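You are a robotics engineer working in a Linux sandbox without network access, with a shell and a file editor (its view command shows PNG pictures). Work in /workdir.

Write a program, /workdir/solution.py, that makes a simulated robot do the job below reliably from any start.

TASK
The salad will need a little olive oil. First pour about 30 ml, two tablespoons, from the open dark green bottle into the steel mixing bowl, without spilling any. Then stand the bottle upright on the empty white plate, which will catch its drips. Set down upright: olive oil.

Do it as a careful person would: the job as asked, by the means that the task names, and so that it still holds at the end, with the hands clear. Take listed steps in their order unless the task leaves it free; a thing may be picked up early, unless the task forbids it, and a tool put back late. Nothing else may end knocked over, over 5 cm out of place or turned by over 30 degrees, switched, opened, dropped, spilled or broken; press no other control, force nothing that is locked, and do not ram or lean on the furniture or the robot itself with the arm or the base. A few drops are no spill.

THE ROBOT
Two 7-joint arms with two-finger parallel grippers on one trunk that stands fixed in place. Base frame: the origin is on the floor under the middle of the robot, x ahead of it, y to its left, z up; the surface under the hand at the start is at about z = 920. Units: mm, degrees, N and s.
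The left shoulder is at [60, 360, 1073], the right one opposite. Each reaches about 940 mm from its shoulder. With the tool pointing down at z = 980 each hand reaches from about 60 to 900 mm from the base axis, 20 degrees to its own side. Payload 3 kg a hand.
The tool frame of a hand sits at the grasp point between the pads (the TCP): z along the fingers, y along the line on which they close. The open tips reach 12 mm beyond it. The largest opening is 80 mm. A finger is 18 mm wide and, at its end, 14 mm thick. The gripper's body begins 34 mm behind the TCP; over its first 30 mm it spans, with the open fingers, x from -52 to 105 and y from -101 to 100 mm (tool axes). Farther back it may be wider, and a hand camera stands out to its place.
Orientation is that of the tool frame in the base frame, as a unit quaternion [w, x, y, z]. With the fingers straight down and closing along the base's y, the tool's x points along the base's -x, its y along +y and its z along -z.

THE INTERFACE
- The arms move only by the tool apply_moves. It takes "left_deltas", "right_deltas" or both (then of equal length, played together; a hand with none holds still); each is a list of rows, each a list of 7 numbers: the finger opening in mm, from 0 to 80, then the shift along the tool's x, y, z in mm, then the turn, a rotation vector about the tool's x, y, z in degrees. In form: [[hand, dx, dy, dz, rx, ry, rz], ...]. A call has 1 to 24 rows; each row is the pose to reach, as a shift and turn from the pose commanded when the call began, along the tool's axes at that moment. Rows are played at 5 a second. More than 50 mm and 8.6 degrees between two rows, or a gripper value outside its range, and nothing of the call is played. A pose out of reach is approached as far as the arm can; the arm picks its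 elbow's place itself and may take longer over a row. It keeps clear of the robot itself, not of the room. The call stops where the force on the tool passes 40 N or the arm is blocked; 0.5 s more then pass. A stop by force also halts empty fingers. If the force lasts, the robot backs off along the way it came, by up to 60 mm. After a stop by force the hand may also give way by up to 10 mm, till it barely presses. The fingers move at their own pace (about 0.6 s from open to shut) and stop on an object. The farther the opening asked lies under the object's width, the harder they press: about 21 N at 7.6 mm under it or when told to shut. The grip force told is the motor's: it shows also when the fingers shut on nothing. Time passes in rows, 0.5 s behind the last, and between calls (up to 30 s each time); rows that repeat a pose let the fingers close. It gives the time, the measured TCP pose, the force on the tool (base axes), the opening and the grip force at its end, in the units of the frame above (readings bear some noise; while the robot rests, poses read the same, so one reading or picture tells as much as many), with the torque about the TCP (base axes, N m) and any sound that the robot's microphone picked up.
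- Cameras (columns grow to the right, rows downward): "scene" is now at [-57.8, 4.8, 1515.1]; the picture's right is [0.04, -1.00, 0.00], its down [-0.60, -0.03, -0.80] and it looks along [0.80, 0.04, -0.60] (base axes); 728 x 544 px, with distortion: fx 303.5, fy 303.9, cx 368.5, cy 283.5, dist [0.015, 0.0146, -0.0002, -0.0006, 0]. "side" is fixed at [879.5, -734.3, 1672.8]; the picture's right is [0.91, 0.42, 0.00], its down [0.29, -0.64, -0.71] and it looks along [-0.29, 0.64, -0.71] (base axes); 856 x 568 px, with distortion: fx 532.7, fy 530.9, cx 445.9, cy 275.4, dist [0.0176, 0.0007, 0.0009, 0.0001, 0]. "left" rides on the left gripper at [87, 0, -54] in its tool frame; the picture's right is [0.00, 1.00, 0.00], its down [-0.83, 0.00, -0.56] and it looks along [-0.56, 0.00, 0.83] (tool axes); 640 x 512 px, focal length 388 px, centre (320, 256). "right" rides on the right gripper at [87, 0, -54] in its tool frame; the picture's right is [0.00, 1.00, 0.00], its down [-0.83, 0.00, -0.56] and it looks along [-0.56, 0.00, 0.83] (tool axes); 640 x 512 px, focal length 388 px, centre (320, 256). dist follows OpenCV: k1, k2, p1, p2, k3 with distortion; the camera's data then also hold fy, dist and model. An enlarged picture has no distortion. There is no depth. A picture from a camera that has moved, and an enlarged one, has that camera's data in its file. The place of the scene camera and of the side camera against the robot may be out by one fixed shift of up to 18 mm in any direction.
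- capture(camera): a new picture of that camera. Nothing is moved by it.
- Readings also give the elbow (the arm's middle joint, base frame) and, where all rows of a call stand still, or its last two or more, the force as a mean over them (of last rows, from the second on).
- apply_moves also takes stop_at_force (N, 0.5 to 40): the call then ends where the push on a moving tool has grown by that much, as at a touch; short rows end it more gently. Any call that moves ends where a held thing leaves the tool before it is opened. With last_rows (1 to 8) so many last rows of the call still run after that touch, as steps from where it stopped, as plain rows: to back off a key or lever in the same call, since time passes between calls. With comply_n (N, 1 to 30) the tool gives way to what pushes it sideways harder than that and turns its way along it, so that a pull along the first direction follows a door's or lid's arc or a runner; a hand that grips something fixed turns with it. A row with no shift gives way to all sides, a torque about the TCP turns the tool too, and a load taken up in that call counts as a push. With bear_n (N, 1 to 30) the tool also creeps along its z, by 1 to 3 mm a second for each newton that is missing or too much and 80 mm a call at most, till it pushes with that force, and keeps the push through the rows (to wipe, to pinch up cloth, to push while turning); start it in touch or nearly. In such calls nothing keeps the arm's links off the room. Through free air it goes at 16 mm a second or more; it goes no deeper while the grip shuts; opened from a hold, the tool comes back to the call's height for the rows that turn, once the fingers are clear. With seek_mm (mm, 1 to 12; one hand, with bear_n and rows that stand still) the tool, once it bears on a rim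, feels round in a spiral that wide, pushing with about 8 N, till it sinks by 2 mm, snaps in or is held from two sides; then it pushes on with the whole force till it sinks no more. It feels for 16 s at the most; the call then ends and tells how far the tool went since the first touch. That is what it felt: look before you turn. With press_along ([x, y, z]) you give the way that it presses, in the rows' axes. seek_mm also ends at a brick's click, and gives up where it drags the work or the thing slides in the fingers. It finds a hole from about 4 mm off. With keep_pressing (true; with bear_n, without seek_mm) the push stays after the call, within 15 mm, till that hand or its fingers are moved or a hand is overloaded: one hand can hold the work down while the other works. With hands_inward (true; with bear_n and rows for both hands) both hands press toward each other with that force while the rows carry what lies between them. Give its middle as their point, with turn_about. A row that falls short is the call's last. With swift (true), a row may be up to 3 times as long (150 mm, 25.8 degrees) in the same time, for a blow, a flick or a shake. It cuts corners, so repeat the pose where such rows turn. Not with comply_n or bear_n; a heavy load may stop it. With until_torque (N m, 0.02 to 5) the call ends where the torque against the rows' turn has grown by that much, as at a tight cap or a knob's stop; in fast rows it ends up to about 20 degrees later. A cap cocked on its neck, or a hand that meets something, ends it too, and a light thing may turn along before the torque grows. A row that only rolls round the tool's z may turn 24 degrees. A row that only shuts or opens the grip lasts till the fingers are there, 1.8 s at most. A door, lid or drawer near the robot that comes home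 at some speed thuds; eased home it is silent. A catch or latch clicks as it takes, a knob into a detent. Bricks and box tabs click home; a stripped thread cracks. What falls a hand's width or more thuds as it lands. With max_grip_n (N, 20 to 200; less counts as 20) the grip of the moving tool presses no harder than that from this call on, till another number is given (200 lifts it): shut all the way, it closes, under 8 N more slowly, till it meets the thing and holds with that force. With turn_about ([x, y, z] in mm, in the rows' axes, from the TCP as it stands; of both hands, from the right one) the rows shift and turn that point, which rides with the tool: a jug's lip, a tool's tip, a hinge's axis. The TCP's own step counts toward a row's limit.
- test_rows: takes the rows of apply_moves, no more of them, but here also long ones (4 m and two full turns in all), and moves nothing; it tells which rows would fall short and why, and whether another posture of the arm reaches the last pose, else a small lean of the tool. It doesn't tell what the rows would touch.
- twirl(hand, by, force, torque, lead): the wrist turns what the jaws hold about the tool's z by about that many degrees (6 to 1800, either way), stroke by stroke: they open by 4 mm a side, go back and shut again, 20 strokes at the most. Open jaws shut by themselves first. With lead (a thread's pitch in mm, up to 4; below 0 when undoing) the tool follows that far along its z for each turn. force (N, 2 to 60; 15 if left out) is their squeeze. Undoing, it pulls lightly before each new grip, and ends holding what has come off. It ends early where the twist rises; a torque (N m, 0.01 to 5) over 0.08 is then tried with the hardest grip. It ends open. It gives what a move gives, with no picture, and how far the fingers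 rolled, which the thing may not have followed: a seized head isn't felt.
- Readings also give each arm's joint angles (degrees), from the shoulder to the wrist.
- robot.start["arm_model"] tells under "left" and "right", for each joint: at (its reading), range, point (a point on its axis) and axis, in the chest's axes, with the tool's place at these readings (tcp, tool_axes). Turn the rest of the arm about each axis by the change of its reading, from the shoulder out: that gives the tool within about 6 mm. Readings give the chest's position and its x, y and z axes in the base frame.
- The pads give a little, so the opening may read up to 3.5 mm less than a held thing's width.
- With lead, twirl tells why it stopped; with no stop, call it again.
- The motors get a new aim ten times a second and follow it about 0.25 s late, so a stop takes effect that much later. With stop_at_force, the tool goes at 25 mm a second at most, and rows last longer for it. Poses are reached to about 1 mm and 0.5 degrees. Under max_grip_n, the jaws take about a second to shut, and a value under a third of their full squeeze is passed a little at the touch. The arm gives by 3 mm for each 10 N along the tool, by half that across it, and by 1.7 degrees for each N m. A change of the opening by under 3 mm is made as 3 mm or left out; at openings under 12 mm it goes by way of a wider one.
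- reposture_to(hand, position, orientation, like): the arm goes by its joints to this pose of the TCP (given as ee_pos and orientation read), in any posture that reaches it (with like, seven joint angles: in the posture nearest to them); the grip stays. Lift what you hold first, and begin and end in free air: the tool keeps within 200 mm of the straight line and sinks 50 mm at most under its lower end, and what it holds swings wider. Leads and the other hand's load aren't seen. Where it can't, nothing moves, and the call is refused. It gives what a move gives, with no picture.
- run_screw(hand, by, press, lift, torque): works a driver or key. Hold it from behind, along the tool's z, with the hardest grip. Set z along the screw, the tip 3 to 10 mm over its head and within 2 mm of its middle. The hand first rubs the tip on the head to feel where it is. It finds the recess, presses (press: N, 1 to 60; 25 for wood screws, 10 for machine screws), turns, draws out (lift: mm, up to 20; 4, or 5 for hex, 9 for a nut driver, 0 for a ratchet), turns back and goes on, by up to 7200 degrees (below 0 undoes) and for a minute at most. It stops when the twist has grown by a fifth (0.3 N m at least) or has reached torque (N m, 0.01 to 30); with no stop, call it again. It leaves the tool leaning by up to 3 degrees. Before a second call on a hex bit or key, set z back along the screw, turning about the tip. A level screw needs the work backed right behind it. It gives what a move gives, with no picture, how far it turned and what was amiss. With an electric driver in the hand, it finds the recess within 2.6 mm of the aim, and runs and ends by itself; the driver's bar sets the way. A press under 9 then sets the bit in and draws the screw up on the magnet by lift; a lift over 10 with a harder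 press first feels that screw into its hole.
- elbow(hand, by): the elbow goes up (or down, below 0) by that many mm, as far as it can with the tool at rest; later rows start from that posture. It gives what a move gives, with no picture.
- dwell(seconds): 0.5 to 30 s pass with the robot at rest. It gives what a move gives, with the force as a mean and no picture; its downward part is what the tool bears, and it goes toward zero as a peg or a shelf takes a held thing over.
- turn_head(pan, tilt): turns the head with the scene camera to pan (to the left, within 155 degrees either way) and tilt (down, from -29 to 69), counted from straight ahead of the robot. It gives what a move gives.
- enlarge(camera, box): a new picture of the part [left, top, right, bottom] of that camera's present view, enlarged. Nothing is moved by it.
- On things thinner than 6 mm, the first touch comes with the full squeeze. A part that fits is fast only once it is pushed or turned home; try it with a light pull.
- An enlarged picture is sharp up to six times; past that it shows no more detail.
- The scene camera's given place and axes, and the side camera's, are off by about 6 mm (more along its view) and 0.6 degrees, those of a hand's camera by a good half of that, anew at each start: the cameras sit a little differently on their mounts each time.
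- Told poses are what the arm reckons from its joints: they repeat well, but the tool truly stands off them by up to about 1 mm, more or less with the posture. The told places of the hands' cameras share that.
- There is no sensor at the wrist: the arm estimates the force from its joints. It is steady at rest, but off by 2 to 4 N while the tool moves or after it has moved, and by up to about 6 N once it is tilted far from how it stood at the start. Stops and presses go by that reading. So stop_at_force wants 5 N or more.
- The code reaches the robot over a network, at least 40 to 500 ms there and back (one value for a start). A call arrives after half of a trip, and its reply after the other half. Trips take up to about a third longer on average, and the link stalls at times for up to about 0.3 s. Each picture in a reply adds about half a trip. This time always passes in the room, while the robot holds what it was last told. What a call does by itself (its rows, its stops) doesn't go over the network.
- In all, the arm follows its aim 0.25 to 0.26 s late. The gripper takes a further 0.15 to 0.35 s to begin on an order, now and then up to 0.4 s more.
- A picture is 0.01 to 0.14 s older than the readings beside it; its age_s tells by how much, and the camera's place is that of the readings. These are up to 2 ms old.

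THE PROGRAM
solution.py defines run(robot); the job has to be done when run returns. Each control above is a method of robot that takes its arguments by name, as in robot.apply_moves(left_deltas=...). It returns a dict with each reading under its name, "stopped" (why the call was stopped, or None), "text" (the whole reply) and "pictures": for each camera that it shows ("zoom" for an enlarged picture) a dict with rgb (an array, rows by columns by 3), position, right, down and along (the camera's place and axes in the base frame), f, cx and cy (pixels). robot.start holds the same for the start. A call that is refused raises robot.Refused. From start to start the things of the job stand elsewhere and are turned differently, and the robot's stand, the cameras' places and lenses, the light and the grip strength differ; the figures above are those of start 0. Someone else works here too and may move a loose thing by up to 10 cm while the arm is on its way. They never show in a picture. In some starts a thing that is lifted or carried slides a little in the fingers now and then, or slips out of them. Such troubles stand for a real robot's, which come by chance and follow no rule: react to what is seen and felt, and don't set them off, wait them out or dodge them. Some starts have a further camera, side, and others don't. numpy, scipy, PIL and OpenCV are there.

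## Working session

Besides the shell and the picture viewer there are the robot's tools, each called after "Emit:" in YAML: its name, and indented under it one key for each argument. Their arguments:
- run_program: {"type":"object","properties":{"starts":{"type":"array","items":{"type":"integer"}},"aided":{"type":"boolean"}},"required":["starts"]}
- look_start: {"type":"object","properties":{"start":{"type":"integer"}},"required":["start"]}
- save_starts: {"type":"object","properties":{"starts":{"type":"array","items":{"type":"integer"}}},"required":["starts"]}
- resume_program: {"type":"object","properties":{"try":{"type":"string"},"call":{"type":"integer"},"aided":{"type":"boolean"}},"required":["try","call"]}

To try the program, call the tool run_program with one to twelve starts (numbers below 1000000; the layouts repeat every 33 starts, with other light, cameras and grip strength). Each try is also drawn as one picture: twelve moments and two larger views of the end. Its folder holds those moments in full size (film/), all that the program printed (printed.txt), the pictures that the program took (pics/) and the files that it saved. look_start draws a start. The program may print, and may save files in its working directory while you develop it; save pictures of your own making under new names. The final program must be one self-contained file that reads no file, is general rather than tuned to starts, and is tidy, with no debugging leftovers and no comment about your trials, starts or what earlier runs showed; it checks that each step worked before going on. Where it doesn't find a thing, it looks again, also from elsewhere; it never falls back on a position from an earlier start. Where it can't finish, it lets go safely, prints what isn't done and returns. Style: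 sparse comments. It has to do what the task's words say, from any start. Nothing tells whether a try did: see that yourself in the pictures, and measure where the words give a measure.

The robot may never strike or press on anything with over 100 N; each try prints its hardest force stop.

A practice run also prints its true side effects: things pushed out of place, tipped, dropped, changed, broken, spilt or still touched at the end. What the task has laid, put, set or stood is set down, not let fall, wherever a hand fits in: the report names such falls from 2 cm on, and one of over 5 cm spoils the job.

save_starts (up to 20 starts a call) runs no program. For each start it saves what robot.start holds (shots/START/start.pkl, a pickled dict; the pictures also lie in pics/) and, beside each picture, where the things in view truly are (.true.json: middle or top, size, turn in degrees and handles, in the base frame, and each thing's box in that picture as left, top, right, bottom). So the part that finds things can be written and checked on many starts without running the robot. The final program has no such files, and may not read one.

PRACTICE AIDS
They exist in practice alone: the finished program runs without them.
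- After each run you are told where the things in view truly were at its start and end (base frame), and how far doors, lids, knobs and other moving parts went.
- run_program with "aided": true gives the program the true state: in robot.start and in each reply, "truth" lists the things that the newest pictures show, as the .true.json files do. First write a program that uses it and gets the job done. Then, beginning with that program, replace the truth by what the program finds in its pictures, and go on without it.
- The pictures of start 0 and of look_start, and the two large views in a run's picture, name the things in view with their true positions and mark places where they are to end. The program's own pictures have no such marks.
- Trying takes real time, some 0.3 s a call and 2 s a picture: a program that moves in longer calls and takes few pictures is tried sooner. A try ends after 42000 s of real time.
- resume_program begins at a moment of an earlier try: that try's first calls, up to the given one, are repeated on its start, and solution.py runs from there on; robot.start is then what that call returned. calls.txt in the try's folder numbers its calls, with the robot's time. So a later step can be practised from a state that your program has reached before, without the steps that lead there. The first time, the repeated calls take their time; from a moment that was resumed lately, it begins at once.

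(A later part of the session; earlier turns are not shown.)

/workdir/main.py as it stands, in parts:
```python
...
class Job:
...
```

```bash
cd /workdir && wc -l main.py && sed -n 1,400p main.py
```

```text
866 main.py
"""Pours 30 ml of olive oil into the mixing bowl, then stands the bottle on the plate.

The right hand carries the bottle. The left hand's camera watches the pool in the bowl
and reads the oil level in the bottle before and after. Units: mm, degrees, ml.
"""
import cv2
import numpy as np
from scipy.ndimage import gaussian_filter1d, map_coordinates, maximum_filter
from scipy.spatial.transform import Rotation

WANTED_ML = 30.0
ENOUGH_ML = 26.0

UP = np.array([0.0, 0.0, 1.0])
COUNTER = 920.0
WORK_AREA = (300, 1080, -560, 560)

BOTTLE_WALL = np.array([(0, 33.3), (4.4, 38.7), (133, 38.7), (151.3, 35.9), (167.5, 26),
                        (177.8, 15.8), (185.5, 13.5), (228, 13.5)])  # height, outer radius
BOTTLE_HEIGHT = 228.0
OIL_RADIUS, OIL_FLOOR = 36.0, 6.9
RIMS = {'bowl': (114.5, 69.0), 'plate': (105.0, 25.0)}  # radius, height
PLATE_WELL = 6.0
ML_PER_TINT = 0.0087  # for a square millimetre of the pool, as the camera sees it

RIGHT_SHOULDER = np.array([60.0, -360.0, 1073.0])
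WRIST_HIGH = [10.0, 10.0, 20.0, 110.0, -115.0, 65.0, -55.0]  # joint angles for a level hand
STATION = np.array([720.0, -120.0, 1210.0])  # where the oil level is read
DRY_TILT = 72.0  # nothing runs out yet, but the mouth is over the bowl
AXIS_AHEAD = 6.5  # of the TCP; any nearer and the bottle meets the palm
CAMERA_PLACE = np.array([87.0, 0.0, -54.0])
CAMERA_AXES = np.array([[0, 1, 0], [-0.8263, 0, -0.5632], [-0.5632, 0, 0.8263]])
FINGER_EDGES = np.array([  # of the white part of a fully open finger, in tool axes
    [(9, 64.1, -18.8), (9, 55.3, -5.8)], [(9, 54, -5.6), (9, 53.9, 7.8)],
    [(9, 53.5, 9.5), (9, 48.9, 9.6)], [(9, 48.9, 9.6), (9, 49, -5.6)],
    [(9, 47.7, -5.8), (-9, 47.7, -5.9)], [(-9, 47.7, -5.9), (-9, 52.5, -15.7)]])


class Failure(Exception):
    pass


# Geometry

def unit(v):
    return v / np.linalg.norm(v, axis=-1, keepdims=True)


def flat(v):
    return v * np.array([1.0, 1.0, 0.0])


def gap(a, b):
    return np.linalg.norm(flat(a - b))


def bearing(v):
    return np.degrees(np.arctan2(v[1], v[0]))


def heading(yaw):
    yaw = np.radians(yaw)
    return np.stack([np.cos(yaw), np.sin(yaw), 0 * yaw], -1)


def ring(count):
    return heading(np.arange(count) * 360 / count)


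def turn(degrees):
    return Rotation.from_rotvec(degrees, degrees=True).as_matrix()


def level_axes(yaw, tilt=0.0):
    """Tool axes for level fingers, camera on top, rolled to the left by tilt."""
    z = heading(yaw)
    return np.c_[UP, np.cross(z, UP), z] @ turn([0, 0, -tilt])


def camera_pose(eye, yaw, pitch):
    """Tool pose with the camera at eye, below the hand, and the fingers pitched down."""
    axes = turn(yaw * UP) @ turn([0, 90 + pitch, 0])
    return np.array(eye, float) - axes @ CAMERA_PLACE, axes


def around(place, reach):
    return place[0] - reach, place[0] + reach, place[1] - reach, place[1] + reach


# Pictures

def sample(image, uv):
    return map_coordinates(image, [uv[..., 1], uv[..., 0]], order=1, cval=np.nan)


def fall(image, uv):
    """How steeply the image falls, per pixel, along lines sampled every half pixel."""
    return -2 * gaussian_filter1d(sample(image, uv), 1.6, axis=1, order=1, mode='nearest', truncate=3)


def seen_mean(values, share):
    """Mean over the last axis; 0 where less than that share of it is in the picture."""
    seen = np.isfinite(values)
    mean = np.where(seen, values, 0).sum(-1) / np.maximum(seen.sum(-1), 1)
    return mean * (seen.mean(-1) >= share)


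def robust_fit(terms, values, width):
    """Least squares that ignores outliers; also gives the share of values that fit."""
    weight = np.ones(len(values))
    for scale in (8, 4, 2, 1, 1, 1):
        fit = np.linalg.lstsq(terms * weight[:, None], values * weight, rcond=None)[0]
        miss = values - terms @ fit
        weight = 1 / (1 + (miss / (scale * width)) ** 2)
    return fit, np.mean(np.abs(miss) < 1.5 * width)


class View:
    """A picture with its camera; mount corrects the camera's place and turn in its own axes."""

    def __init__(self, picture, mount=np.zeros(6)):
        axes = np.array([picture[k] for k in ('right', 'down', 'along')], float)
        self.eye = np.asarray(picture['position'], float) + mount[:3] @ axes
        self.axes = turn(mount[3:]).T @ axes
        self.focal = np.array([picture['f'], picture.get('fy', picture['f'])], float)
        self.centre = np.array([picture['cx'], picture['cy']]) - 0.5
        self.dist = picture.get('dist', (0, 0))
        self.red, self.green, self.blue = cv2.split(np.log(picture['rgb'].astype(np.float32) + 12))
        self.light = (self.red + self.green + self.blue) / 3
        self.olive = self.green - self.blue

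    def pixel(self, points):
        q = (points - self.eye) @ self.axes.T
        n = q[..., :2] / np.maximum(q[..., 2:], 1)
        r2 = np.minimum((n ** 2).sum(-1, keepdims=True), 4)
        return n * (1 + self.dist[0] * r2 + self.dist[1] * r2 ** 2) * self.focal + self.centre

    def at(self, image, points):
        return sample(image, self.pixel(points))

    def scale(self, point):
        return self.focal[0] / max((point - self.eye) @ self.axes[2], 1)

    def edge(self, points, tangents):
        """Pixels of points on an outline, and the outline's normals in the picture."""
        uv = self.pixel(points)
        return uv, unit(self.pixel(points + 0.1 * tangents) - uv + 1e-9)[:, ::-1] * [-1, 1]


# Outlines: outline(params) gives pixels and outward normals; strength(uv) rates edges
# along lines of pixels that cross the outline outward.

def outline_slopes(outline, params):
    uv, normal = outline(params)
    moved = [outline(params + 0.02 * d)[0] for d in np.eye(len(params))]
    return uv, normal, np.stack([((m - uv) * normal).sum(1) / 0.02 for m in moved], 1)


def search_outline(outline, params, offsets, strength):
    """Of params plus each offset, those that lay the outline on the strongest edges."""
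    uv, normal, slope = outline_slopes(outline, params)
    shifts = offsets @ slope.T
    reach = np.ceil(min(np.abs(shifts).max(), 90)) + 3
    steps = np.arange(-reach, reach + 0.1, 0.5)
    rating = np.nan_to_num(strength(uv[:, None] + steps[:, None] * normal[:, None]))
    rating = gaussian_filter1d(rating, 2, axis=1)
    index = np.clip(np.round(2 * (shifts + reach)).astype(int), 0, len(steps) - 1)
    return params + offsets[np.argmax(rating[np.arange(len(uv)), index].sum(1))]


def nearest_peak(rating, steps, reach):
    rows, last = np.arange(len(rating)), len(steps) - 2
    best = np.clip(np.argmax(rating * np.exp(-0.5 * (steps / reach) ** 2), 1), 1, last)
    for _ in range(3):
        best = np.clip(best + np.argmax([rating[rows, best + k] for k in (-1, 0, 1)], 0) - 1, 1, last)
    a, b, c = (rating[rows, best + k] for k in (-1, 0, 1))
    return steps[best] + np.clip(0.25 * (c - a) / np.maximum(2 * b - a - c, 1e-6), -0.3, 0.3), b


def fit_outline(outline, start, spread, strength, reaches, least):
    """The parameters that lay the outline on nearby edges, and which of its points found one."""
    start, spread = np.array(start, float), np.array(spread, float)
    params = start.copy()
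    for reach in reaches:
        uv, normal, slope = outline_slopes(outline, params)
        slope *= spread
        steps = np.arange(-reach - 3, reach + 3.1, 0.5)
        rating = strength(uv[:, None] + steps[:, None] * normal[:, None])
        seen = np.isfinite(rating[:, len(steps) // 2])
        shift, height = nearest_peak(np.nan_to_num(rating), steps, reach)
        trust = np.clip(height / least - 0.5, 0, 1) * seen
        move = np.zeros(len(params))
        for width in np.array([1, 0.6, 0.35, 0.25, 0.25]) * max(reach, 4):
            weight = trust / (1 + ((shift - slope @ move) / width) ** 2) ** 2 / 4
            move = np.linalg.solve(slope.T * weight @ slope + np.eye(len(params)),
                                   slope.T * weight @ shift - (params - start) / spread)
        params += move * spread
    on_edge = (np.abs(shift - slope @ move) < max(0.4 * reach, 1.2)) * trust
    return params, np.where(seen, on_edge, np.nan)


def camera_mount(views):
    """How a hand's camera sits off its told place, judged by the open fingers; None if unclear."""
    light = np.min([v.light for v in views], 0)
    edges = (np.r_[FINGER_EDGES, FINGER_EDGES[:, ::-1] * [1, -1, 1]] - CAMERA_PLACE) @ CAMERA_AXES.T
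    span = edges[:, 1] - edges[:, 0]
    points = (edges[:, :1] + span[:, None] * np.linspace(0.15, 0.85, 8)[:, None]).reshape(-1, 3)
    ahead = points + 0.01 * np.repeat(span, 8, 0)

    def outline(shift, axes=np.eye(3)):
        uv, further = [q[..., :2] / q[..., 2:] * views[0].focal + views[0].centre
                       for q in ((points - shift) @ axes, (ahead - shift) @ axes)]
        return uv, unit(further - uv)[..., ::-1] * [-1, 1]

    shifts = np.mgrid[-9:9.1:1, -9:9.1:1, -18:18.1:2].reshape(3, -1).T
    uv, normal = outline(shifts[:, None])
    contrast = sample(light, uv - 3 * normal) - sample(light, uv + 3 * normal)
    guess = shifts[np.argmax(np.nan_to_num(np.clip(contrast, -0.5, 0.5)).sum(1))]
    mount, on_edge = fit_outline(lambda p: outline(p[:3], turn(p[3:])), [*guess, 0, 0, 0],
                                 [4, 4, 4, 0.3, 0.3, 1.5], lambda uv: fall(light, uv), [6, 4, 4, 4], 0.06)
    return mount if seen_mean(on_edge, 0.5) > 0.55 else None


# Finding things

def counter_grid(area, step):
    x, y = np.meshgrid(np.arange(area[0], area[1], step), np.arange(area[2], area[3], step))
    return np.stack([x, y, np.full(x.shape, COUNTER)], -1)


def best_places(score, grid, least):
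    top = (score == maximum_filter(score, 7)) & (score > least)
    return grid[top][np.argsort(-score[top])[:3]]


def fit_rim(view, kind, guess, least=0.5):
    """Middle of the bowl or plate whose rim lies near guess, or None."""
    radius, height = RIMS[kind]
    spokes, scale = ring(120), view.scale(guess)

    def outline(p):
        return view.edge(np.array([p[0], p[1], COUNTER + height]) + p[2] * spokes, np.cross(UP, spokes))

    def against_counter(uv):
        return np.maximum(fall(view.light, uv) - 0.08, 0)

    def against_anything(uv):
        return np.abs(fall(view.light, uv))

    reaches = np.maximum(np.array([14, 7, 3.5, 2.3]) * scale, [4, 3, 3, 2.5])
    p, _ = fit_outline(outline, [guess[0], guess[1], radius], [30, 30, 1], against_counter, reaches, 0.08)
    p, on_edge = fit_outline(outline, p, [2, 2, 1], against_anything, reaches[[-1, -1]], 0.05)
    dbg('  rim', kind, p, seen_mean(on_edge, 0.45))
    if seen_mean(on_edge, 0.45) > least and abs(p[2] / radius - 1) < 0.04:
        return np.array([p[0], p[1], COUNTER])
    return None


def find_rim(view, kind, area):
    radius, height = RIMS[kind]
    grid, spokes = counter_grid(area, 8), ring(32)
    middle = grid[:, :, None] + height * UP
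    inner = np.fmax(*[view.at(view.light, middle + (radius - d) * spokes) for d in (3, 10)])
    outer = view.at(view.light, middle + (radius + 10) * spokes)
    score = seen_mean(np.clip((inner - outer) / 0.6, -0.5, 1), 0.5)
    disc = (ring(24)[:, None] * np.linspace(0.2, 0.9, 6)[:, None]).reshape(-1, 3)
    for guess in best_places(score, grid, 0.25):
        place = fit_rim(view, kind, guess)
        if place is not None:
            inside = view.at(view.light, place + height * UP + radius * disc)
            uneven = np.subtract(*np.nanpercentile(inside, [85, 35]))
            if uneven < 0.2 if kind == 'plate' else uneven > 0.13:
                return place
    return None


def bottle_outline(view, foot):
    """Both sides of the upright bottle, and the near arc of its foot."""
    h = np.arange(6, BOTTLE_HEIGHT - 2, 2.0)
    r = np.interp(h, *BOTTLE_WALL.T)
    slope = np.gradient(r, h)
    to_eye = view.eye - foot
    grazing = np.degrees(np.arccos(np.clip((r - slope * (h - to_eye[2])) / gap(view.eye, foot), -1, 1)))
    out = heading(bearing(to_eye) + np.r_[grazing, -grazing])
    sides = foot + np.outer(np.r_[h, h], UP) + np.r_[r, r][:, None] * out
    along = unit(np.cross(out - np.outer(np.r_[slope, slope], UP), sides - view.eye))
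    out = heading(bearing(to_eye) + np.linspace(-70, 70, 30))
    return view.edge(np.r_[sides, foot + 3.5 * UP + 37.8 * out], np.r_[along, np.cross(UP, out)])


def glass_edges(view, wall):
    """Rates the glass's outer edge; one with more glass beyond it (wall pixels wide) counts less."""
    olive = cv2.GaussianBlur(view.olive, (0, 0), 1.2)

    def along(values):
        return gaussian_filter1d(values, 1.5, axis=0, truncate=2)

    def strength(uv):
        outward = 2 * (uv[:, 1:2] - uv[:, :1])
        edge = np.hypot(along(fall(view.olive, uv)), along(fall(view.light, uv)) / 2)
        beyond = along(sample(olive, uv + 3.5 * outward) - sample(olive, uv + (wall + 4) * outward))
        return np.minimum(edge, 0.08 + edge / 10) / (1 + (np.nan_to_num(beyond) / 0.1) ** 2)
    return strength


def fit_bottle(view, guess, depth, aside, height):
    """Foot of the upright bottle within those distances of guess, and the share of outline found."""
    away = unit(flat(guess - view.eye))
    axes = np.array([away, np.cross(UP, away), UP])
    strength = glass_edges(view, 3 * view.scale(guess + 110 * UP))

    def outline(foot):
        return bottle_outline(view, foot)

    box = np.mgrid[-1:1:41j, -1:1:31j, -1:1:9j].reshape(3, -1).T
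    foot = search_outline(outline, guess, box * [depth, aside, height] @ axes, strength)
    foot = search_outline(outline, foot, box * [depth / 3, aside / 2, height / 3] @ axes, strength)
    foot, on_edge = fit_outline(outline, foot, [5, 5, 2], strength, [5, 4, 4], 0.03)
    return foot, seen_mean(on_edge, 0.15)


def green_fill(view, feet):
    """How well green glass fills the bottle's outline, for each place of its foot."""
    olive, warm = [c - np.median(c[::4, ::4]) for c in (view.olive, view.red - view.green)]
    green = np.clip((cv2.blur(olive - 2 * np.maximum(warm, 0), (3, 3)) - 0.06) / 0.25, 0, 1)
    h = np.r_[np.linspace(8, 62, 5), 85, 115, np.linspace(140, 218, 6)]
    r = np.interp(h, *BOTTLE_WALL.T)[:, None]
    side = unit(np.cross(UP, feet - view.eye + 1e-6))[..., None, :]

    def band(offset):
        return view.at(green, feet[..., None, :] + np.outer(h, UP) + side * offset)

    inside = (band(-0.7 * r) + band(0 * r) + band(0.7 * r)) / 3
    label = (h > 70) & (h < 130)
    inside[..., label] = np.maximum(inside[..., label], 0.5)
    return seen_mean(inside - np.fmax(band(-r - 9), band(r + 9)), 0.6)


def find_bottle(view, area, base=0.0):
    """Foot of the bottle standing that high above the counter, or None."""
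    grid = counter_grid(area, 6) + base * UP
    fits = [fit_bottle(view, guess + further * unit(flat(guess - view.eye)), 16, 10, 4)
            for guess in best_places(green_fill(view, grid), grid, 0.45) for further in (-15, 10, 35)]
    foot, quality = max(fits, key=lambda fit: fit[1], default=(None, 0))
    dbg('  bottle', foot, quality)
    return flat(foot) + (COUNTER + base) * UP if quality > 0.55 else None


def rim_pattern(view, bowl):
    """The picture round the bowl's rim; it stays the same while the bowl does."""
    band = ring(90)[:, None] * np.arange(96, 134, 2.0)[:, None]
    return np.nan_to_num(view.at(view.light, bowl + RIMS['bowl'][1] * UP + band)).ravel()


# Measuring oil

def oil_in_bottle(view, foot):
    """Millilitres in the upright bottle, seen from the side just above its foot; None if unclear."""
    across, heights = np.arange(-52, 52.1, 0.2), np.arange(-14, 80.1, 0.2)
    plane = foot + heights[:, None, None] * UP + across[:, None] * unit(np.cross(UP, foot - view.eye))
    blue, green = [np.nan_to_num(view.at(c, plane), nan=np.median(c)) for c in (view.blue, view.green)]
    glass = np.clip((green - blue - np.median((green - blue)[:20]))[100:200], 0, 0.3).mean(0)
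    x = across - across[np.argmax(np.convolve(glass, np.ones(387), 'same'))]
    x, blue, green = x[abs(x) < 28], blue[:, abs(x) < 28], green[:, abs(x) < 28]
    eye = view.eye[2] - foot[2]

    def level(image, low, high, radius):
        """Height of a level circle whose near arc is the sharpest rise between low and high."""
        rise = gaussian_filter1d(cv2.blur(image, (7, 1)), 2.5, axis=0, order=1)
        profile = np.median(gaussian_filter1d(rise, 4, axis=0), 1)
        near = abs(heights - heights[np.argmax(profile * (heights > low) * (heights < high))]) < 3
        weight = np.maximum(rise[near], 0) ** 4 + 1e-12
        nearer = np.sqrt(radius ** 2 - x ** 2) / gap(view.eye, foot)
        arc = eye + (heights[near] @ weight / weight.sum(0) - eye) * (1 - nearer)
        fit, share = robust_fit(np.c_[np.ones(len(x)), x], arc, 0.2)
        dbg('  level', fit, share)
        return fit[0] if share > 0.6 else np.nan

    bottom = level(-blue, -12, 12, BOTTLE_WALL[0, 1])
    depth = level(green, bottom + 15, bottom + 76, OIL_RADIUS) - bottom - OIL_FLOOR
    return depth * np.pi * OIL_RADIUS ** 2 / 1000 if depth > 5 else None


class Pool:
    """The oil in the bowl. While oil runs in, the steel's tint grows in step with the amount."""

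    radii = np.arange(0.25, 80, 0.5)

    def __init__(self, view, bowl):
        points = self.points(view, bowl)
        light = view.at(view.light, points)
        self.dry = view.at(view.olive, points)
        self.matt = light < np.nanmedian(light) + 0.6

    def points(self, view, bowl):
        spokes = heading(bearing(bowl - view.eye) + np.arange(0, 360, 3))
        return bowl + 5 * UP + spokes[:, None] * self.radii[:, None]

    def millilitres(self, view, bowl):
        points, wall = self.points(view, bowl), self.radii > 68
```

```bash
cd /workdir && cat dev.py build.sh summ.py; ls runs | tail -20
```

```text
_LOG=[]; _ROB=[None]; _VERB=('FOUND','STOP','SLIP','stage','hold','OIL','POURED','END','FINAL','down','test','mount')
def _f(a):
    if isinstance(a,np.ndarray): return np.array2string(a,precision=2,suppress_small=True,max_line_width=300)
    if isinstance(a,(float,np.floating)): return f'{a:.2f}'
    if isinstance(a,list): return '['+', '.join(_f(x) for x in a)+']'
    return str(a)
def dbg(*a):
    s=' '.join(_f(x) for x in a); r=_ROB[0]
    _LOG.append(f'{r.n if r else 0} {r.t if r else 0} {s}')
    if a[0] in ('SLIP','POURED') or a[0]=='STOP' and 'as was asked' not in s: print(s[:200])
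class _Proxy:
    def __init__(s,r): s.r=r; s.start=r.start; s.Refused=r.Refused; s.n=0; s.t=0; s.calls=[]
    def __getattr__(s,k):
        f=getattr(s.r,k)
        def g(**kw):
            rep=f(**kw); s.n+=1; s.t=rep.get('time',s.t)
            s.calls.append((s.n,k,kw,{a:b for a,b in rep.items() if a!='pictures'}))
            if k in('apply_moves','reposture_to') and 'left_deltas' not in kw: _LOG.append(f'{s.n} {s.t}   q {rep["right_joint angles"]} F {rep["right_ft_force"]}')
            for o in rep.get('truth',[]):
                if k=='capture' and 'olive' in o['name']: _LOG.append(f'{s.n} {s.t}   truth {o["centre"]} {o["tilt"]}')
            return rep
        return g
_run=run
def run(robot):
    import pickle,traceback
    p=_Proxy(robot); _ROB[0]=p; del _LOG[:]
    try: _run(p)
    except Exception: traceback.print_exc()
    open('log.txt','w').write('\n'.join(_LOG)+'\n'); pickle.dump(p.calls,open('calls.pkl','wb'))
#!/bin/sh
if [ "$1" = final ]; then grep -v '^\s*dbg(' main.py > solution.py; else cat main.py dev.py $1 > solution.py; fi
python3 -c "import ast;ast.parse(open('solution.py').read())"
import sys,re,glob
from zs import *
for d in sorted(sum([glob.glob('runs/'+p+'*') for p in sys.argv[1:]],[])):
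    r=d[5:]; L=log(r); g=lambda k:[l for l in L if k in l]
    hold=[nums(l.split('hold')[1]) for l in g(' hold ')]
    hq=[h[3] for h in hold if h[4]>60]
    sq=[nums(l.split('bottle')[1])[-1] for l in g('  bottle')]; nq=[nums(l)[-1] for l in g('  near')]
    lv=[nums(l)[-1] for l in g('  level')]; rb=[nums(l)[-1] for l in g('rim bowl')]; rp=[nums(l)[-1] for l in g('rim plate')]
    err=[np.linalg.norm(nums(l.split('] [')[1])[:3]) for l in g(' go ')]; ang=[nums(l)[-1] for l in g(' go ')]
    q=np.array([nums(l.split('q')[1])[:7] for l in g('   q ')])
    m=lambda x:'%.2f'%min(x) if x else '-'
    print(r,'hang %.0f-%.0f'%(-hold[0][0],-hold[-1][0]),'q hold',m(hq),'bot',m(sq),'near',m(nq),'lev',m(lv),'bowl',m(rb),'plate',m(rp),'same',m([nums(l)[-1] for l in g('same')]),
      'err %.1f %.1f'%(max(err),max(ang)),'tests',sum('every row' not in l for l in g(' test ')),'st230',len(g('stage 230')),'n',len(g(' POUR ')),[l.split('POURED')[1] for l in g('POURED')],[l.split(' ',2)[2][:30] for l in g('SLIP')])
008_start2
009_start33
010_start33
011_start1
011_start12
011_start3
012_start33
013_start1
014_start12
014_start3
015_start1
015_start19
015_start38
015_start9
016_start35
016_start37
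016_start39
016_start40
016_start41
016_start43
```

```bash
cd /workdir && sed -n 400,866p main.py
```

```text
        points, wall = self.points(view, bowl), self.radii > 68
        radius, height = RIMS['bowl']
        at_rim = points + (view.eye - points) * (height - 5) / (view.eye[2] - points[..., 2:])
        tint = view.at(view.olive, points) - self.dry
        seen = self.matt & np.isfinite(tint) & (np.linalg.norm(flat(at_rim - bowl), axis=-1) < radius - 12)
        tint -= np.median(tint[seen & wall])
        rings = seen_mean(np.where(seen, tint, np.nan).T, 0.1) * np.pi * self.radii
        return ML_PER_TINT * rings[~wall].sum() * unit(view.eye - bowl)[2]


# The robot

class Hand:
    def __init__(self, robot, name):
        self.robot, self.name = robot, name
        self.opening = 80.0
        self.mount = np.zeros(6)
        self.note(robot.start)

    def note(self, reply):
        w, x, y, z = reply[self.name + '_orientation']
        self.place = np.array(reply[self.name + '_ee_pos'], float)
        self.axes = Rotation.from_quat([x, y, z, w]).as_matrix()
        self.width = reply[self.name + '_width']
        self.time = reply['time']
        return reply

    def rows(self, poses):
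        return [[self.opening, *(self.axes.T @ (place - self.place)).tolist(),
                 *Rotation.from_matrix(self.axes.T @ axes).as_rotvec(degrees=True).tolist()]
                for place, axes in poses]

    def play(self, rows, **options):
        return self.note(self.robot.apply_moves(**{self.name + '_deltas': rows}, **options))['stopped']

    def follow(self, poses, **options):
        """Plays the poses; gives the reason if the arm was stopped."""
        for i in range(0, len(poses), 24):
            stopped = self.play(self.rows(poses[i:i + 24]), **options)
            if stopped:
                dbg('STOP', self.name, stopped)
                return stopped
        return None

    def line(self, place, axes=None, step=45):
        swing = np.zeros(3) if axes is None else Rotation.from_matrix(self.axes.T @ axes).as_rotvec(degrees=True)
        count = max(np.linalg.norm(place - self.place) / step, np.linalg.norm(swing) / 7.5)
        t = np.linspace(0, 1, int(1.5 * count) + 2)[1:]
        return [(self.place + k * (place - self.place), self.axes @ turn(k * swing)) for k in t * t * (3 - 2 * t)]

    def travel(self, poses):
        """Goes through free air; any stop ends the job."""
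        stopped = self.follow(poses)
        dbg('go', self.name, self.place, self.place - poses[-1][0], Rotation.from_matrix(self.axes.T @ poses[-1][1]).magnitude() * 57.3)
        if stopped:
            raise Failure(f'the {self.name} arm was stopped: {stopped}')

    def go(self, place, axes=None, step=45):
        self.travel(self.line(place, axes, step))

    def reach(self, place, axes, step=35):
        """Like go, and makes sure that the hand arrives."""
        for _ in range(3):
            self.go(place, axes, step)
            if np.linalg.norm(self.place - place) < 4 and np.trace(self.axes.T @ axes) > 2.998:
                return
        raise Failure(f'the {self.name} hand cannot reach its place')

    def can_reach(self, poses):
        answer = self.robot.test_rows(**{self.name + '_deltas': self.rows(poses)})['text']
        dbg('test', answer)
        return answer.startswith('every row is in reach')

    def roll(self, degrees):
        if self.play([[self.opening, 0, 0, 0, 0, 0, degrees]]):
            raise Failure('the wrist was stopped')

    def wait(self, seconds):
        self.note(self.robot.dwell(seconds=seconds))

    def grip(self, opening):
        self.opening = opening
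        self.play([[opening, 0, 0, 0, 0, 0, 0]] * 4)

    def look(self):
        return View(self.robot.capture(camera=self.name)['pictures'][self.name], self.mount)

    def look_closely(self, view, point, reach):
        """Enlarges what lies within reach of the point in a view from the present pose."""
        half = reach * view.scale(point)
        size = np.array(view.light.shape[::-1])
        middle = np.clip(view.pixel(point), half, size - half)
        box = np.clip(np.r_[middle - half, middle + half], 0, np.r_[size, size]).round().astype(int)
        return View(self.robot.enlarge(camera=self.name, box=box.tolist())['pictures']['zoom'], self.mount)

    def calibrate(self):
        """Works out the camera's mount from the first picture and a new one, and gives that view."""
        pictures = [self.robot.start['pictures'][self.name],
                    self.robot.capture(camera=self.name)['pictures'][self.name]]
        mount = camera_mount([View(p) for p in pictures])
        dbg('mount', self.name, mount)
        if mount is not None:
            self.mount = mount
        return View(pictures[1], self.mount)


class Job:
    def __init__(self, robot):
        self.robot = robot
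        self.left, self.right = Hand(robot, 'left'), Hand(robot, 'right')
        self.places = {}
        self.hang = self.longest_hang = 0.0  # how far the bottle's foot is under the TCP
        self.ahead = AXIS_AHEAD
        self.pool, self.pool_error, self.poured = None, 0.0, 0.0
        self.to_do = ['pouring the oil', 'standing the bottle on the plate']

    # Looking

    def park_left(self):
        self.left.go(*camera_pose([480, 380, 1360], -50, 80))

    def lookouts(self):
        """New views of the counter, from ever more places."""
        for camera in ('scene', 'side'):
            if camera in self.robot.start['pictures']:
                yield View(self.robot.capture(camera=camera)['pictures'][camera])
        for eye, yaw in (([480, 380, 1360], -50), ([350, 330, 1380], -15), ([620, 450, 1370], -90)):
            self.left.go(*camera_pose(eye, yaw, 80))
            yield self.left.look()
        self.park_left()
        for pan in (-25, 25, 0):
            self.robot.turn_head(pan=pan, tilt=38)
            yield View(self.robot.capture(camera='scene')['pictures']['scene'])

    def locate(self, kind, *views):
        """Finds a thing in the given views, or else looks for it all round."""
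        base = self.places[kind][2] - COUNTER if kind in self.places else 0.0
        for source in (views, self.lookouts()):
            for view in source:
                place = find_bottle(view, WORK_AREA, base) if kind == 'bottle' else find_rim(view, kind, WORK_AREA)
                if place is not None:
                    self.places[kind] = place
                    dbg('FOUND', kind, place)
                    return place
        raise Failure(f'the {kind} was not found')

    def survey(self):
        self.right.go(np.array([500.0, -230.0, 1330.0]), turn([0, 180, 0]))
        self.park_left()
        right, left = self.right.calibrate(), self.left.calibrate()
        self.locate('bowl', right, left)
        self.locate('plate', left, right)
        self.locate('bottle', left, right)
        x, y, z, w = Rotation.from_matrix(level_axes(-18)).as_quat().tolist()
        self.right.note(self.robot.reposture_to(hand='right', position=[660, -130, 1330],
                                                orientation=[w, x, y, z], like=WRIST_HIGH))

    def holding(self):
        return self.right.opening == 0 and self.right.width > 60

    def foot(self):
        """Where the foot of the bottle in the right hand should be."""
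        return self.right.place + self.ahead * self.right.axes[:, 2] - self.hang * UP

    def check_hold(self):
        """Sees how the bottle sits between the fingers, and gives the place of its foot or None."""
        hand = self.right
        for _ in range(2):
            view = hand.look()
            foot, quality = max((fit_bottle(view, self.foot() - drop * UP, 8, 4, 6) for drop in (0, 10, 20, 30)),
                                key=lambda fit: fit[1])
            dbg('hold', hand.axes.T @ (foot - hand.place), quality, hand.width)
            if quality > 0.4 and hand.width > 60:
                self.hang, self.ahead = hand.place[2] - foot[2], (foot - hand.place) @ hand.axes[:, 2]
                return foot
        return None

    # Picking up and setting down

    def plan_grasp(self, foot):
        """Tool axes and grip height that keep the hand and wrist clear of the bowl."""
        options = []
        for rank, offset in enumerate((40, 30, 50, 20, 60)):
            axes = level_axes(bearing(foot - RIGHT_SHOULDER) - offset)
            _, aside, ahead = axes.T @ (self.places['bowl'] - foot)
            room = [np.hypot(max(ahead + 35, -length - ahead, 0), max(abs(aside) - width, 0)) - RIMS['bowl'][0]
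                    for length, width in ((280, 101), (450, 50))]
            height = 124 if room[1] < 15 else 112 if room[0] < 15 else 96
            options.append((height + 5 * rank, axes, height))
        options.sort(key=lambda option: option[0])
        for _, axes, height in options:
            grasp = foot + height * UP
            if self.right.can_reach([(grasp - 160 * axes[:, 2], axes), (grasp, axes)]):
                return axes, height
        return options[0][1:]

    def back_off(self):
        hand = self.right
        hand.go(hand.place - 35 * hand.axes[:, 2], step=8)
        hand.go(hand.place - 70 * hand.axes[:, 2] + 50 * UP, step=30)

    def close_in(self, foot):
        """Brings the open fingers round the bottle, looking on the way; False if it is elsewhere."""
        hand, base = self.right, foot[2] - COUNTER
        axes, height = self.plan_grasp(foot)
        forward = axes[:, 2]
        for back, lift, slack in ((230, 130, 45), (150, 0, 25), (65, 0, 10), (26, 0, 4)):
            goal = foot + (height + lift) * UP - back * forward
            if lift:
                hand.go(hand.place + max(goal[2] + 90 - hand.place[2], 0) * UP)
                hand.go(goal + 90 * UP, axes)
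            hand.go(goal, axes, step=40 if back > 100 else 15)
            view = hand.look()
            if back > 100:
                seen = find_bottle(view, around(foot, 150), base)
            else:
                seen, quality = fit_bottle(view, foot, 12, 6, 3)
                dbg('  near', seen, quality)
                seen = flat(seen) + foot[2] * UP if quality > 0.45 else None
            dbg('stage', back, seen, None if seen is None else axes.T @ (seen - foot))
            if seen is None or gap(seen, foot) > slack:
                if not lift:
                    self.back_off()
                if seen is None:
                    self.locate('bottle', hand.look())
                else:
                    self.places['bottle'] = seen
                return False
            foot = self.places['bottle'] = seen
        self.hang, self.ahead = height, AXIS_AHEAD
        hand.go(foot + height * UP - 24 * forward, axes, step=4)
        for _ in range(3):
            hand.follow(hand.line(foot + height * UP - AXIS_AHEAD * forward, axes, step=4), stop_at_force=8)
            seen = self.check_hold()
            if seen is None:
                break
            foot = self.places['bottle'] = flat(seen) + foot[2] * UP
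            if self.ahead < AXIS_AHEAD + 2.5:
                return True
        self.back_off()
        return False

    def lift(self):
        """Grips and raises the bottle; if it does not come along, stands it back and gives False."""
        hand = self.right
        start, hang = hand.place, self.hang
        hand.grip(0.0)
        for rise, step, slack in ((28, 10, 10), (125, 30, 18)):
            stopped = hand.follow(hand.line(start + rise * UP, step=step))
            if self.check_hold() is None or stopped or self.hang > hang + slack:
                dbg('SLIP', rise, self.hang)
                self.set_down(self.places['bottle'])
                return False
        self.longest_hang = max(hang + 12, 118)  # beyond this the pads near the bottle's shoulder
        return True

    def pick_up(self):
        for _ in range(10):
            if self.close_in(self.places['bottle']) and self.lift():
                return
        raise Failure('the bottle could not be picked up')

    def hover(self, spot, height, axes=None):
        """Carries the upright bottle until its foot is that high over the spot."""
        axes = level_axes(bearing(self.right.axes[:, 2])) if axes is None else axes
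        self.right.reach(spot + (self.hang + height) * UP - self.ahead * axes[:, 2], axes)

    def set_down(self, spot):
        """Lowers the bottle until it stands on the spot below it, and lets go."""
        hand = self.right
        if self.holding() and self.foot()[2] > spot[2] + 32:
            self.hover(spot, 28)
        touches = 0
        for _ in range(5):
            if not self.holding():
                break
            depths = np.arange(2, max(self.foot()[2] - spot[2], 0) + 12, 2)
            touches += bool(hand.follow([(hand.place - d * UP, hand.axes) for d in depths], stop_at_force=7))
            foot = self.check_hold()
            dbg('down', touches, foot)
            if touches > 1 or foot is not None and foot[2] < spot[2] + (7 if touches else 1):
                break
        else:
            raise Failure('the bottle found nothing to stand on')
        self.places['bottle'] = flat(self.foot()) + spot[2] * UP
        hand.grip(80.0)
        self.back_off()

    def put_back(self):
        """Stands the bottle where it was taken from."""
        spot = self.places['bottle']
        if self.holding():
            self.right.go(self.right.place + 40 * UP, level_axes(bearing(self.right.axes[:, 2])))
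            self.park_left()
            self.hover(spot, 120, self.plan_grasp(spot)[0])
            self.check_hold()
        self.set_down(spot)

    # Pouring

    def read_oil(self):
        """Millilitres in the bottle, or None if the level cannot be made out."""
        self.right.reach(STATION, level_axes(-20))
        self.check_hold()
        if not self.holding():
            raise Failure('the bottle has slipped out of the hand')
        foot = self.foot()
        for yaw in (-85, -100, -72):
            self.left.go(*camera_pose(foot + 22 * UP - 350 * heading(yaw), yaw, 40))
            view = self.left.look()
            readings = [oil_in_bottle(self.left.look_closely(view, foot + 33 * UP, 58), foot) for _ in range(2)]
            dbg('OIL', readings)
            if None not in readings and abs(readings[0] - readings[1]) < 2:
                return np.mean(readings)
        return None

    def pouring_pose(self, tilt):
        bowl = self.places['bowl']
        yaw = bearing(bowl - RIGHT_SHOULDER) - 45
        _, right, forward = level_axes(yaw).T
        place = bowl + (BOTTLE_HEIGHT - self.hang + 22) * right - (self.ahead + 4) * forward
        return place + (185 + 60 * max(1 - tilt / 80, 0)) * UP, level_axes(yaw, tilt)

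    def face_bowl(self):
        """Holds the bottle beside the bowl, with the left camera on it; gives that camera's view."""
        for _ in range(4):
            bowl = self.places['bowl']
            self.right.reach(*self.pouring_pose(0))
            toward = unit(flat(bowl - [560, 220, 0]))
            distance = max(gap(bowl, np.array([560, 220, 0])) - 170, 380)
            self.left.go(*camera_pose(bowl - distance * toward + 370 * UP, bearing(toward), 62))
            view = self.left.look()
            seen = find_rim(view, 'bowl', around(bowl, 160))
            if seen is not None and gap(seen, bowl) < 20:
                self.places['bowl'] = seen
                return view
            self.park_left()
            self.locate('bowl', view)
        raise Failure('the bowl could not be kept in sight')

    def tip(self, start, end):
        tilts = np.linspace(start, end, int(abs(end - start) / 6) + 2)[1:]
        self.right.travel([self.pouring_pose(tilt) for tilt in tilts])

    def read_pool(self, view):
        """Millilitres in the bowl, or None if it has been moved since the view was taken."""
        bowl = self.places['bowl']
        close = self.left.look_closely(view, bowl + 40 * UP, 135)
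        dbg('  same', np.corrcoef(rim_pattern(view, bowl), rim_pattern(close, bowl))[0, 1])
        if np.corrcoef(rim_pattern(view, bowl), rim_pattern(close, bowl))[0, 1] < 0.65:
            return None
        self.pool = self.pool or Pool(close, bowl)
        dbg('  raw', self.pool.millilitres(close, bowl))
        return max(self.pool.millilitres(close, bowl) - self.pool_error, self.poured)

    def trickle(self, view, tilt, limit):
        """Steers a thin stream until the bowl has enough; gives the last tilt and reading."""
        hand, times, amounts = self.right, [], []
        aim = WANTED_ML - (2 if self.poured > 15 else 0)  # a new stream begins with a gush
        self.tip(DRY_TILT, tilt)
        while tilt < limit and (amount := self.read_pool(view)) is not None:
            times.append(hand.time)
            amounts.append(amount)
            flow = max(amount - np.interp(hand.time - 2.5, times, amounts), 0) / 2.5
            dbg('POUR', tilt, amount, flow)
            if amount + 1.3 * flow > aim:  # some is still on its way
                break
            wanted_flow = np.clip((WANTED_ML - amount) / 7, 0.8, 1.6)
            step = float(np.clip(0.25 * wanted_flow - 0.14 * flow, -0.5, 0.5))
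            hand.roll(-step)
            tilt += step
        self.tip(tilt, DRY_TILT)
        amount = max([self.read_pool(view) or self.poured] + amounts[-1:])
        hand.wait(2)  # the last drops fall into the bowl
        return tilt, amount

    def pour(self, tilt, limit):
        view, amount = self.face_bowl(), self.poured
        self.check_hold()
        self.right.reach(*self.pouring_pose(0))
        self.tip(0, DRY_TILT)
        if self.read_pool(view) is not None:
            tilt, amount = self.trickle(view, tilt, limit)
        self.tip(DRY_TILT, 0)
        self.park_left()
        return tilt, amount

    def pour_oil(self):
        """Pours by the pool's tint, then checks by the level in the bottle and tops up."""
        full = self.read_oil()
        tilt, limit = (80.0, 125.0) if full is None else (101.5 - full / 17, 111.5 - full / 17)
        for _ in range(5):
            if self.hang > self.longest_hang:
                dbg('SLIP', 'regrasp', self.hang)
                self.put_back()
                self.pick_up()
                self.right.reach(STATION, level_axes(-20))
            last, shown = self.pour(tilt, limit)
            rest = self.read_oil()
            if full is None or rest is None or rest > full + 2:
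                self.poured = shown
            else:
                self.poured = max(full - rest, shown + self.pool_error - 8)
            self.pool_error += shown - self.poured
            dbg('POURED', full, rest, self.poured, shown, self.pool_error)
            if self.poured > ENOUGH_ML:
                self.to_do.pop(0)
                return
            tilt, limit = max(last - 2, tilt), last + 3 + (WANTED_ML - self.poured) / 4
        raise Failure(f'only {self.poured:.0f} ml came out')

    # The plate

    def face_plate(self):
        """Holds the bottle just over the plate's middle, and gives that place."""
        eye = np.array([560.0, 500.0, 1370.0])
        for _ in range(5):
            self.right.reach(STATION, level_axes(-20))
            self.left.go(*camera_pose(eye, bearing(self.places['plate'] - eye), 85))
            plate = self.locate('plate', self.left.look())
            axes, _ = self.plan_grasp(plate)
            for height in (110, 45):
                self.hover(plate, height, axes)
                self.check_hold()
                seen = fit_rim(self.left.look(), 'plate', plate, 0.4)
                if seen is None or gap(seen, plate) > 10:
                    self.hover(plate, 110)
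                    break
            else:
                return plate
        raise Failure('the plate could not be kept in sight')

    def stand_on_plate(self):
        for _ in range(3):
            plate = self.face_plate()
            self.set_down(plate + PLATE_WELL * UP)
            self.right.go(self.right.place - 50 * self.right.axes[:, 2] + 90 * UP)
            views = self.left.look(), self.right.look()
            foot, quality = max((fit_bottle(view, self.places['bottle'], 8, 6, 3) for view in views),
                                key=lambda fit: fit[1])
            dbg('  end', foot, quality, [fit_bottle(view, self.places['bottle'], 8, 6, 3)[1] for view in views])
            if quality < 0.5:
                foot = self.locate('bottle', *views)
            dbg('FINAL', foot, [fit_rim(view, 'plate', foot) for view in views])
            rims = [fit_rim(view, 'plate', foot) for view in views]
            if any(rim is not None and gap(rim, foot) < 25 for rim in rims):
                self.to_do.pop(0)
                return
            self.park_left()
            self.pick_up()
        raise Failure('the bottle would not stay in the middle of the plate')


def run(robot):
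    job = Job(robot)
    try:
        job.survey()
        job.pick_up()
        job.pour_oil()
        job.stand_on_plate()
    except (Failure, robot.Refused) as reason:
        print(f'Not done: {" and ".join(job.to_do)}, because {reason}.')
        try:
            if job.right.opening == 0:
                job.put_back()
        except (Failure, robot.Refused) as reason:
            print(f'The bottle could not be put back, because {reason}.')
```

```bash
cd /workdir && cat > ov_topup.py <<'EOF'

# override: first pour is cut short, and a regrasp is forced before the second
_tr=Job.trickle
def _trickle(self,view,tilt,limit):
    global WANTED_ML
    if not hasattr(self,'once'):
        self.once=1; WANTED_ML=22.0
        try: return _tr(self,view,tilt,limit)
        finally:
            WANTED_ML=30.0; self.longest_hang=0
    return _tr(self,view,tilt,limit)
Job.trickle=_trickle
EOF
./build.sh ov_topup.py; cat zs.py | head -60
```

```text
import glob,json,re,numpy as np,cv2,main
from main import *
def lp(f):
    d=json.load(open(f[:-4]+'.json')); d['rgb']=cv2.imread(f)[...,::-1].copy(); return d
def nums(s): return np.array([float(x) for x in re.findall(r'-?\d+\.?\d*',s)])
def log(run): return open(f'runs/{run}/log.txt').read().split('\n')
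def mount(run,h):
    return nums([l for l in log(run) if 'mount '+h in l][0].split(h)[1])
def zooms(run):
    return [f for f in sorted(glob.glob(f'runs/{run}/pics/*zoom.png')) if json.load(open(f[:-4]+'.json'))['along'][2]<-0.4]
def bowl(run):
    b=nums([l for l in log(run) if 'rim bowl' in l][1].split('bowl')[1]); return np.array([b[0],b[1],920.])
def signals(run,fs=None,ref=0):
    fs=fs or zooms(run); b=bowl(run); m=mount(run,'left'); out=[]
    V=[View(lp(f),m) for f in fs]; P=Pool(V[ref],b); pts=P.points(V[ref],b)
    at_rim=pts+(V[ref].eye-pts)*64/(V[ref].eye[2]-pts[...,2:]); seen=P.matt&(np.linalg.norm(flat(at_rim-b),axis=-1)<102.5)
    for v in V:
        row=[]
        for ch in ('red','green','blue','olive'):
            c=v.at(getattr(v,ch),pts)-V[ref].at(getattr(V[ref],ch),pts); c-=np.median(c[:,-20:][seen[:,-20:]])
            mean=np.where(seen,c,0).sum(0)/np.maximum(seen.sum(0),1)
            row.append(np.pi*(mean*P.radii)[:-20].sum()/100)
        row.append(np.pi*((seen&(c>0.2)).sum(0)/np.maximum(seen.sum(0),1)*P.radii)[:-20].sum()/100)
        out.append(row)
    return np.array(out)
```

Emit:
run_program:
  starts: [44,46]
  aided: true

```text
start 44: the program ran to its end; ended at 250 s after 235 calls; force stops 0; side effects: none; picture: runs/017_start44/film.png
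truly, at the start (base frame, mm): olive oil bottle middle [827.0, -39.0, 1034.0], turned -26.0 degrees; steel mixing bowl middle [691.0, -300.0, 955.0], turned -28.0 degrees; salad plate middle [468.0, 17.0, 932.0], turned -169.0 degrees; lemon middle [750.0, 420.0, 948.0], turned -50.0 degrees; tall glass middle [680.0, 485.0, 995.0], turned -90.0 degrees
truly, at the end (base frame, mm): olive oil bottle middle [466.0, 13.0, 1040.0], turned 3.0 degrees; steel mixing bowl middle [691.0, -300.0, 955.0], turned -28.0 degrees; salad plate middle [468.0, 17.0, 932.0], turned -169.0 degrees; tall glass middle [680.0, 485.0, 995.0], turned -90.0 degrees; bottle cap middle [844.0, 603.0, 1121.0], turned -65.0 degrees; lemon middle [750.0, 420.0, 948.0], turned -50.0 degrees
truly, parts that move: top end island unit drawer slides from 0 (shut) to 475 (open) mm: 0 at the start, 0 to 0 on the way, 0 at the end; second end island unit drawer slides from 0 (shut) to 475 (open) mm: 0 at the start, 0 to 0 on the way, 0 at the end
SLIP 28 119.64
SLIP 28 127.03
STOP right stopped in row 4 (right hand): the held thing left the tool; the commanded pose is now the measured one
SLIP 125 95.63
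POURED 214.23 195.25 18.98 19.34 0.36
SLIP regrasp 96.84
POURED 214.23 183.58 30.66 31.99 1.70

start 46: the program ran to its end; ended at 228 s after 163 calls; force stops 0; side effects: none; picture: runs/017_start46/film.png
truly, at the start (base frame, mm): olive oil bottle middle [801.0, 144.0, 1034.0], turned -69.0 degrees; steel mixing bowl middle [642.0, -296.0, 955.0], turned -69.0 degrees; salad plate middle [553.0, 372.0, 932.0], turned -9.0 degrees; tall glass middle [680.0, 535.0, 995.0], turned -90.0 degrees; lemon middle [750.0, 470.0, 948.0], turned -50.0 degrees
truly, at the end (base frame, mm): olive oil bottle middle [553.0, 371.0, 1040.0], turned -47.0 degrees; steel mixing bowl middle [642.0, -296.0, 955.0], turned -69.0 degrees; salad plate middle [553.0, 372.0, 932.0], turned -9.0 degrees; tall glass middle [680.0, 535.0, 995.0], turned -90.0 degrees; bottle cap middle [844.0, 653.0, 1121.0], turned -65.0 degrees; lemon middle [750.0, 470.0, 948.0], turned -50.0 degrees
truly, parts that move: top end island unit drawer slides from 0 (shut) to 475 (open) mm: 0 at the start, 0 to 0 on the way, 0 at the end
POURED 207.94 187.75 20.19 19.71 -0.48
SLIP regrasp 98.28
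POURED 207.94 180.78 27.17 28.85 1.20
```

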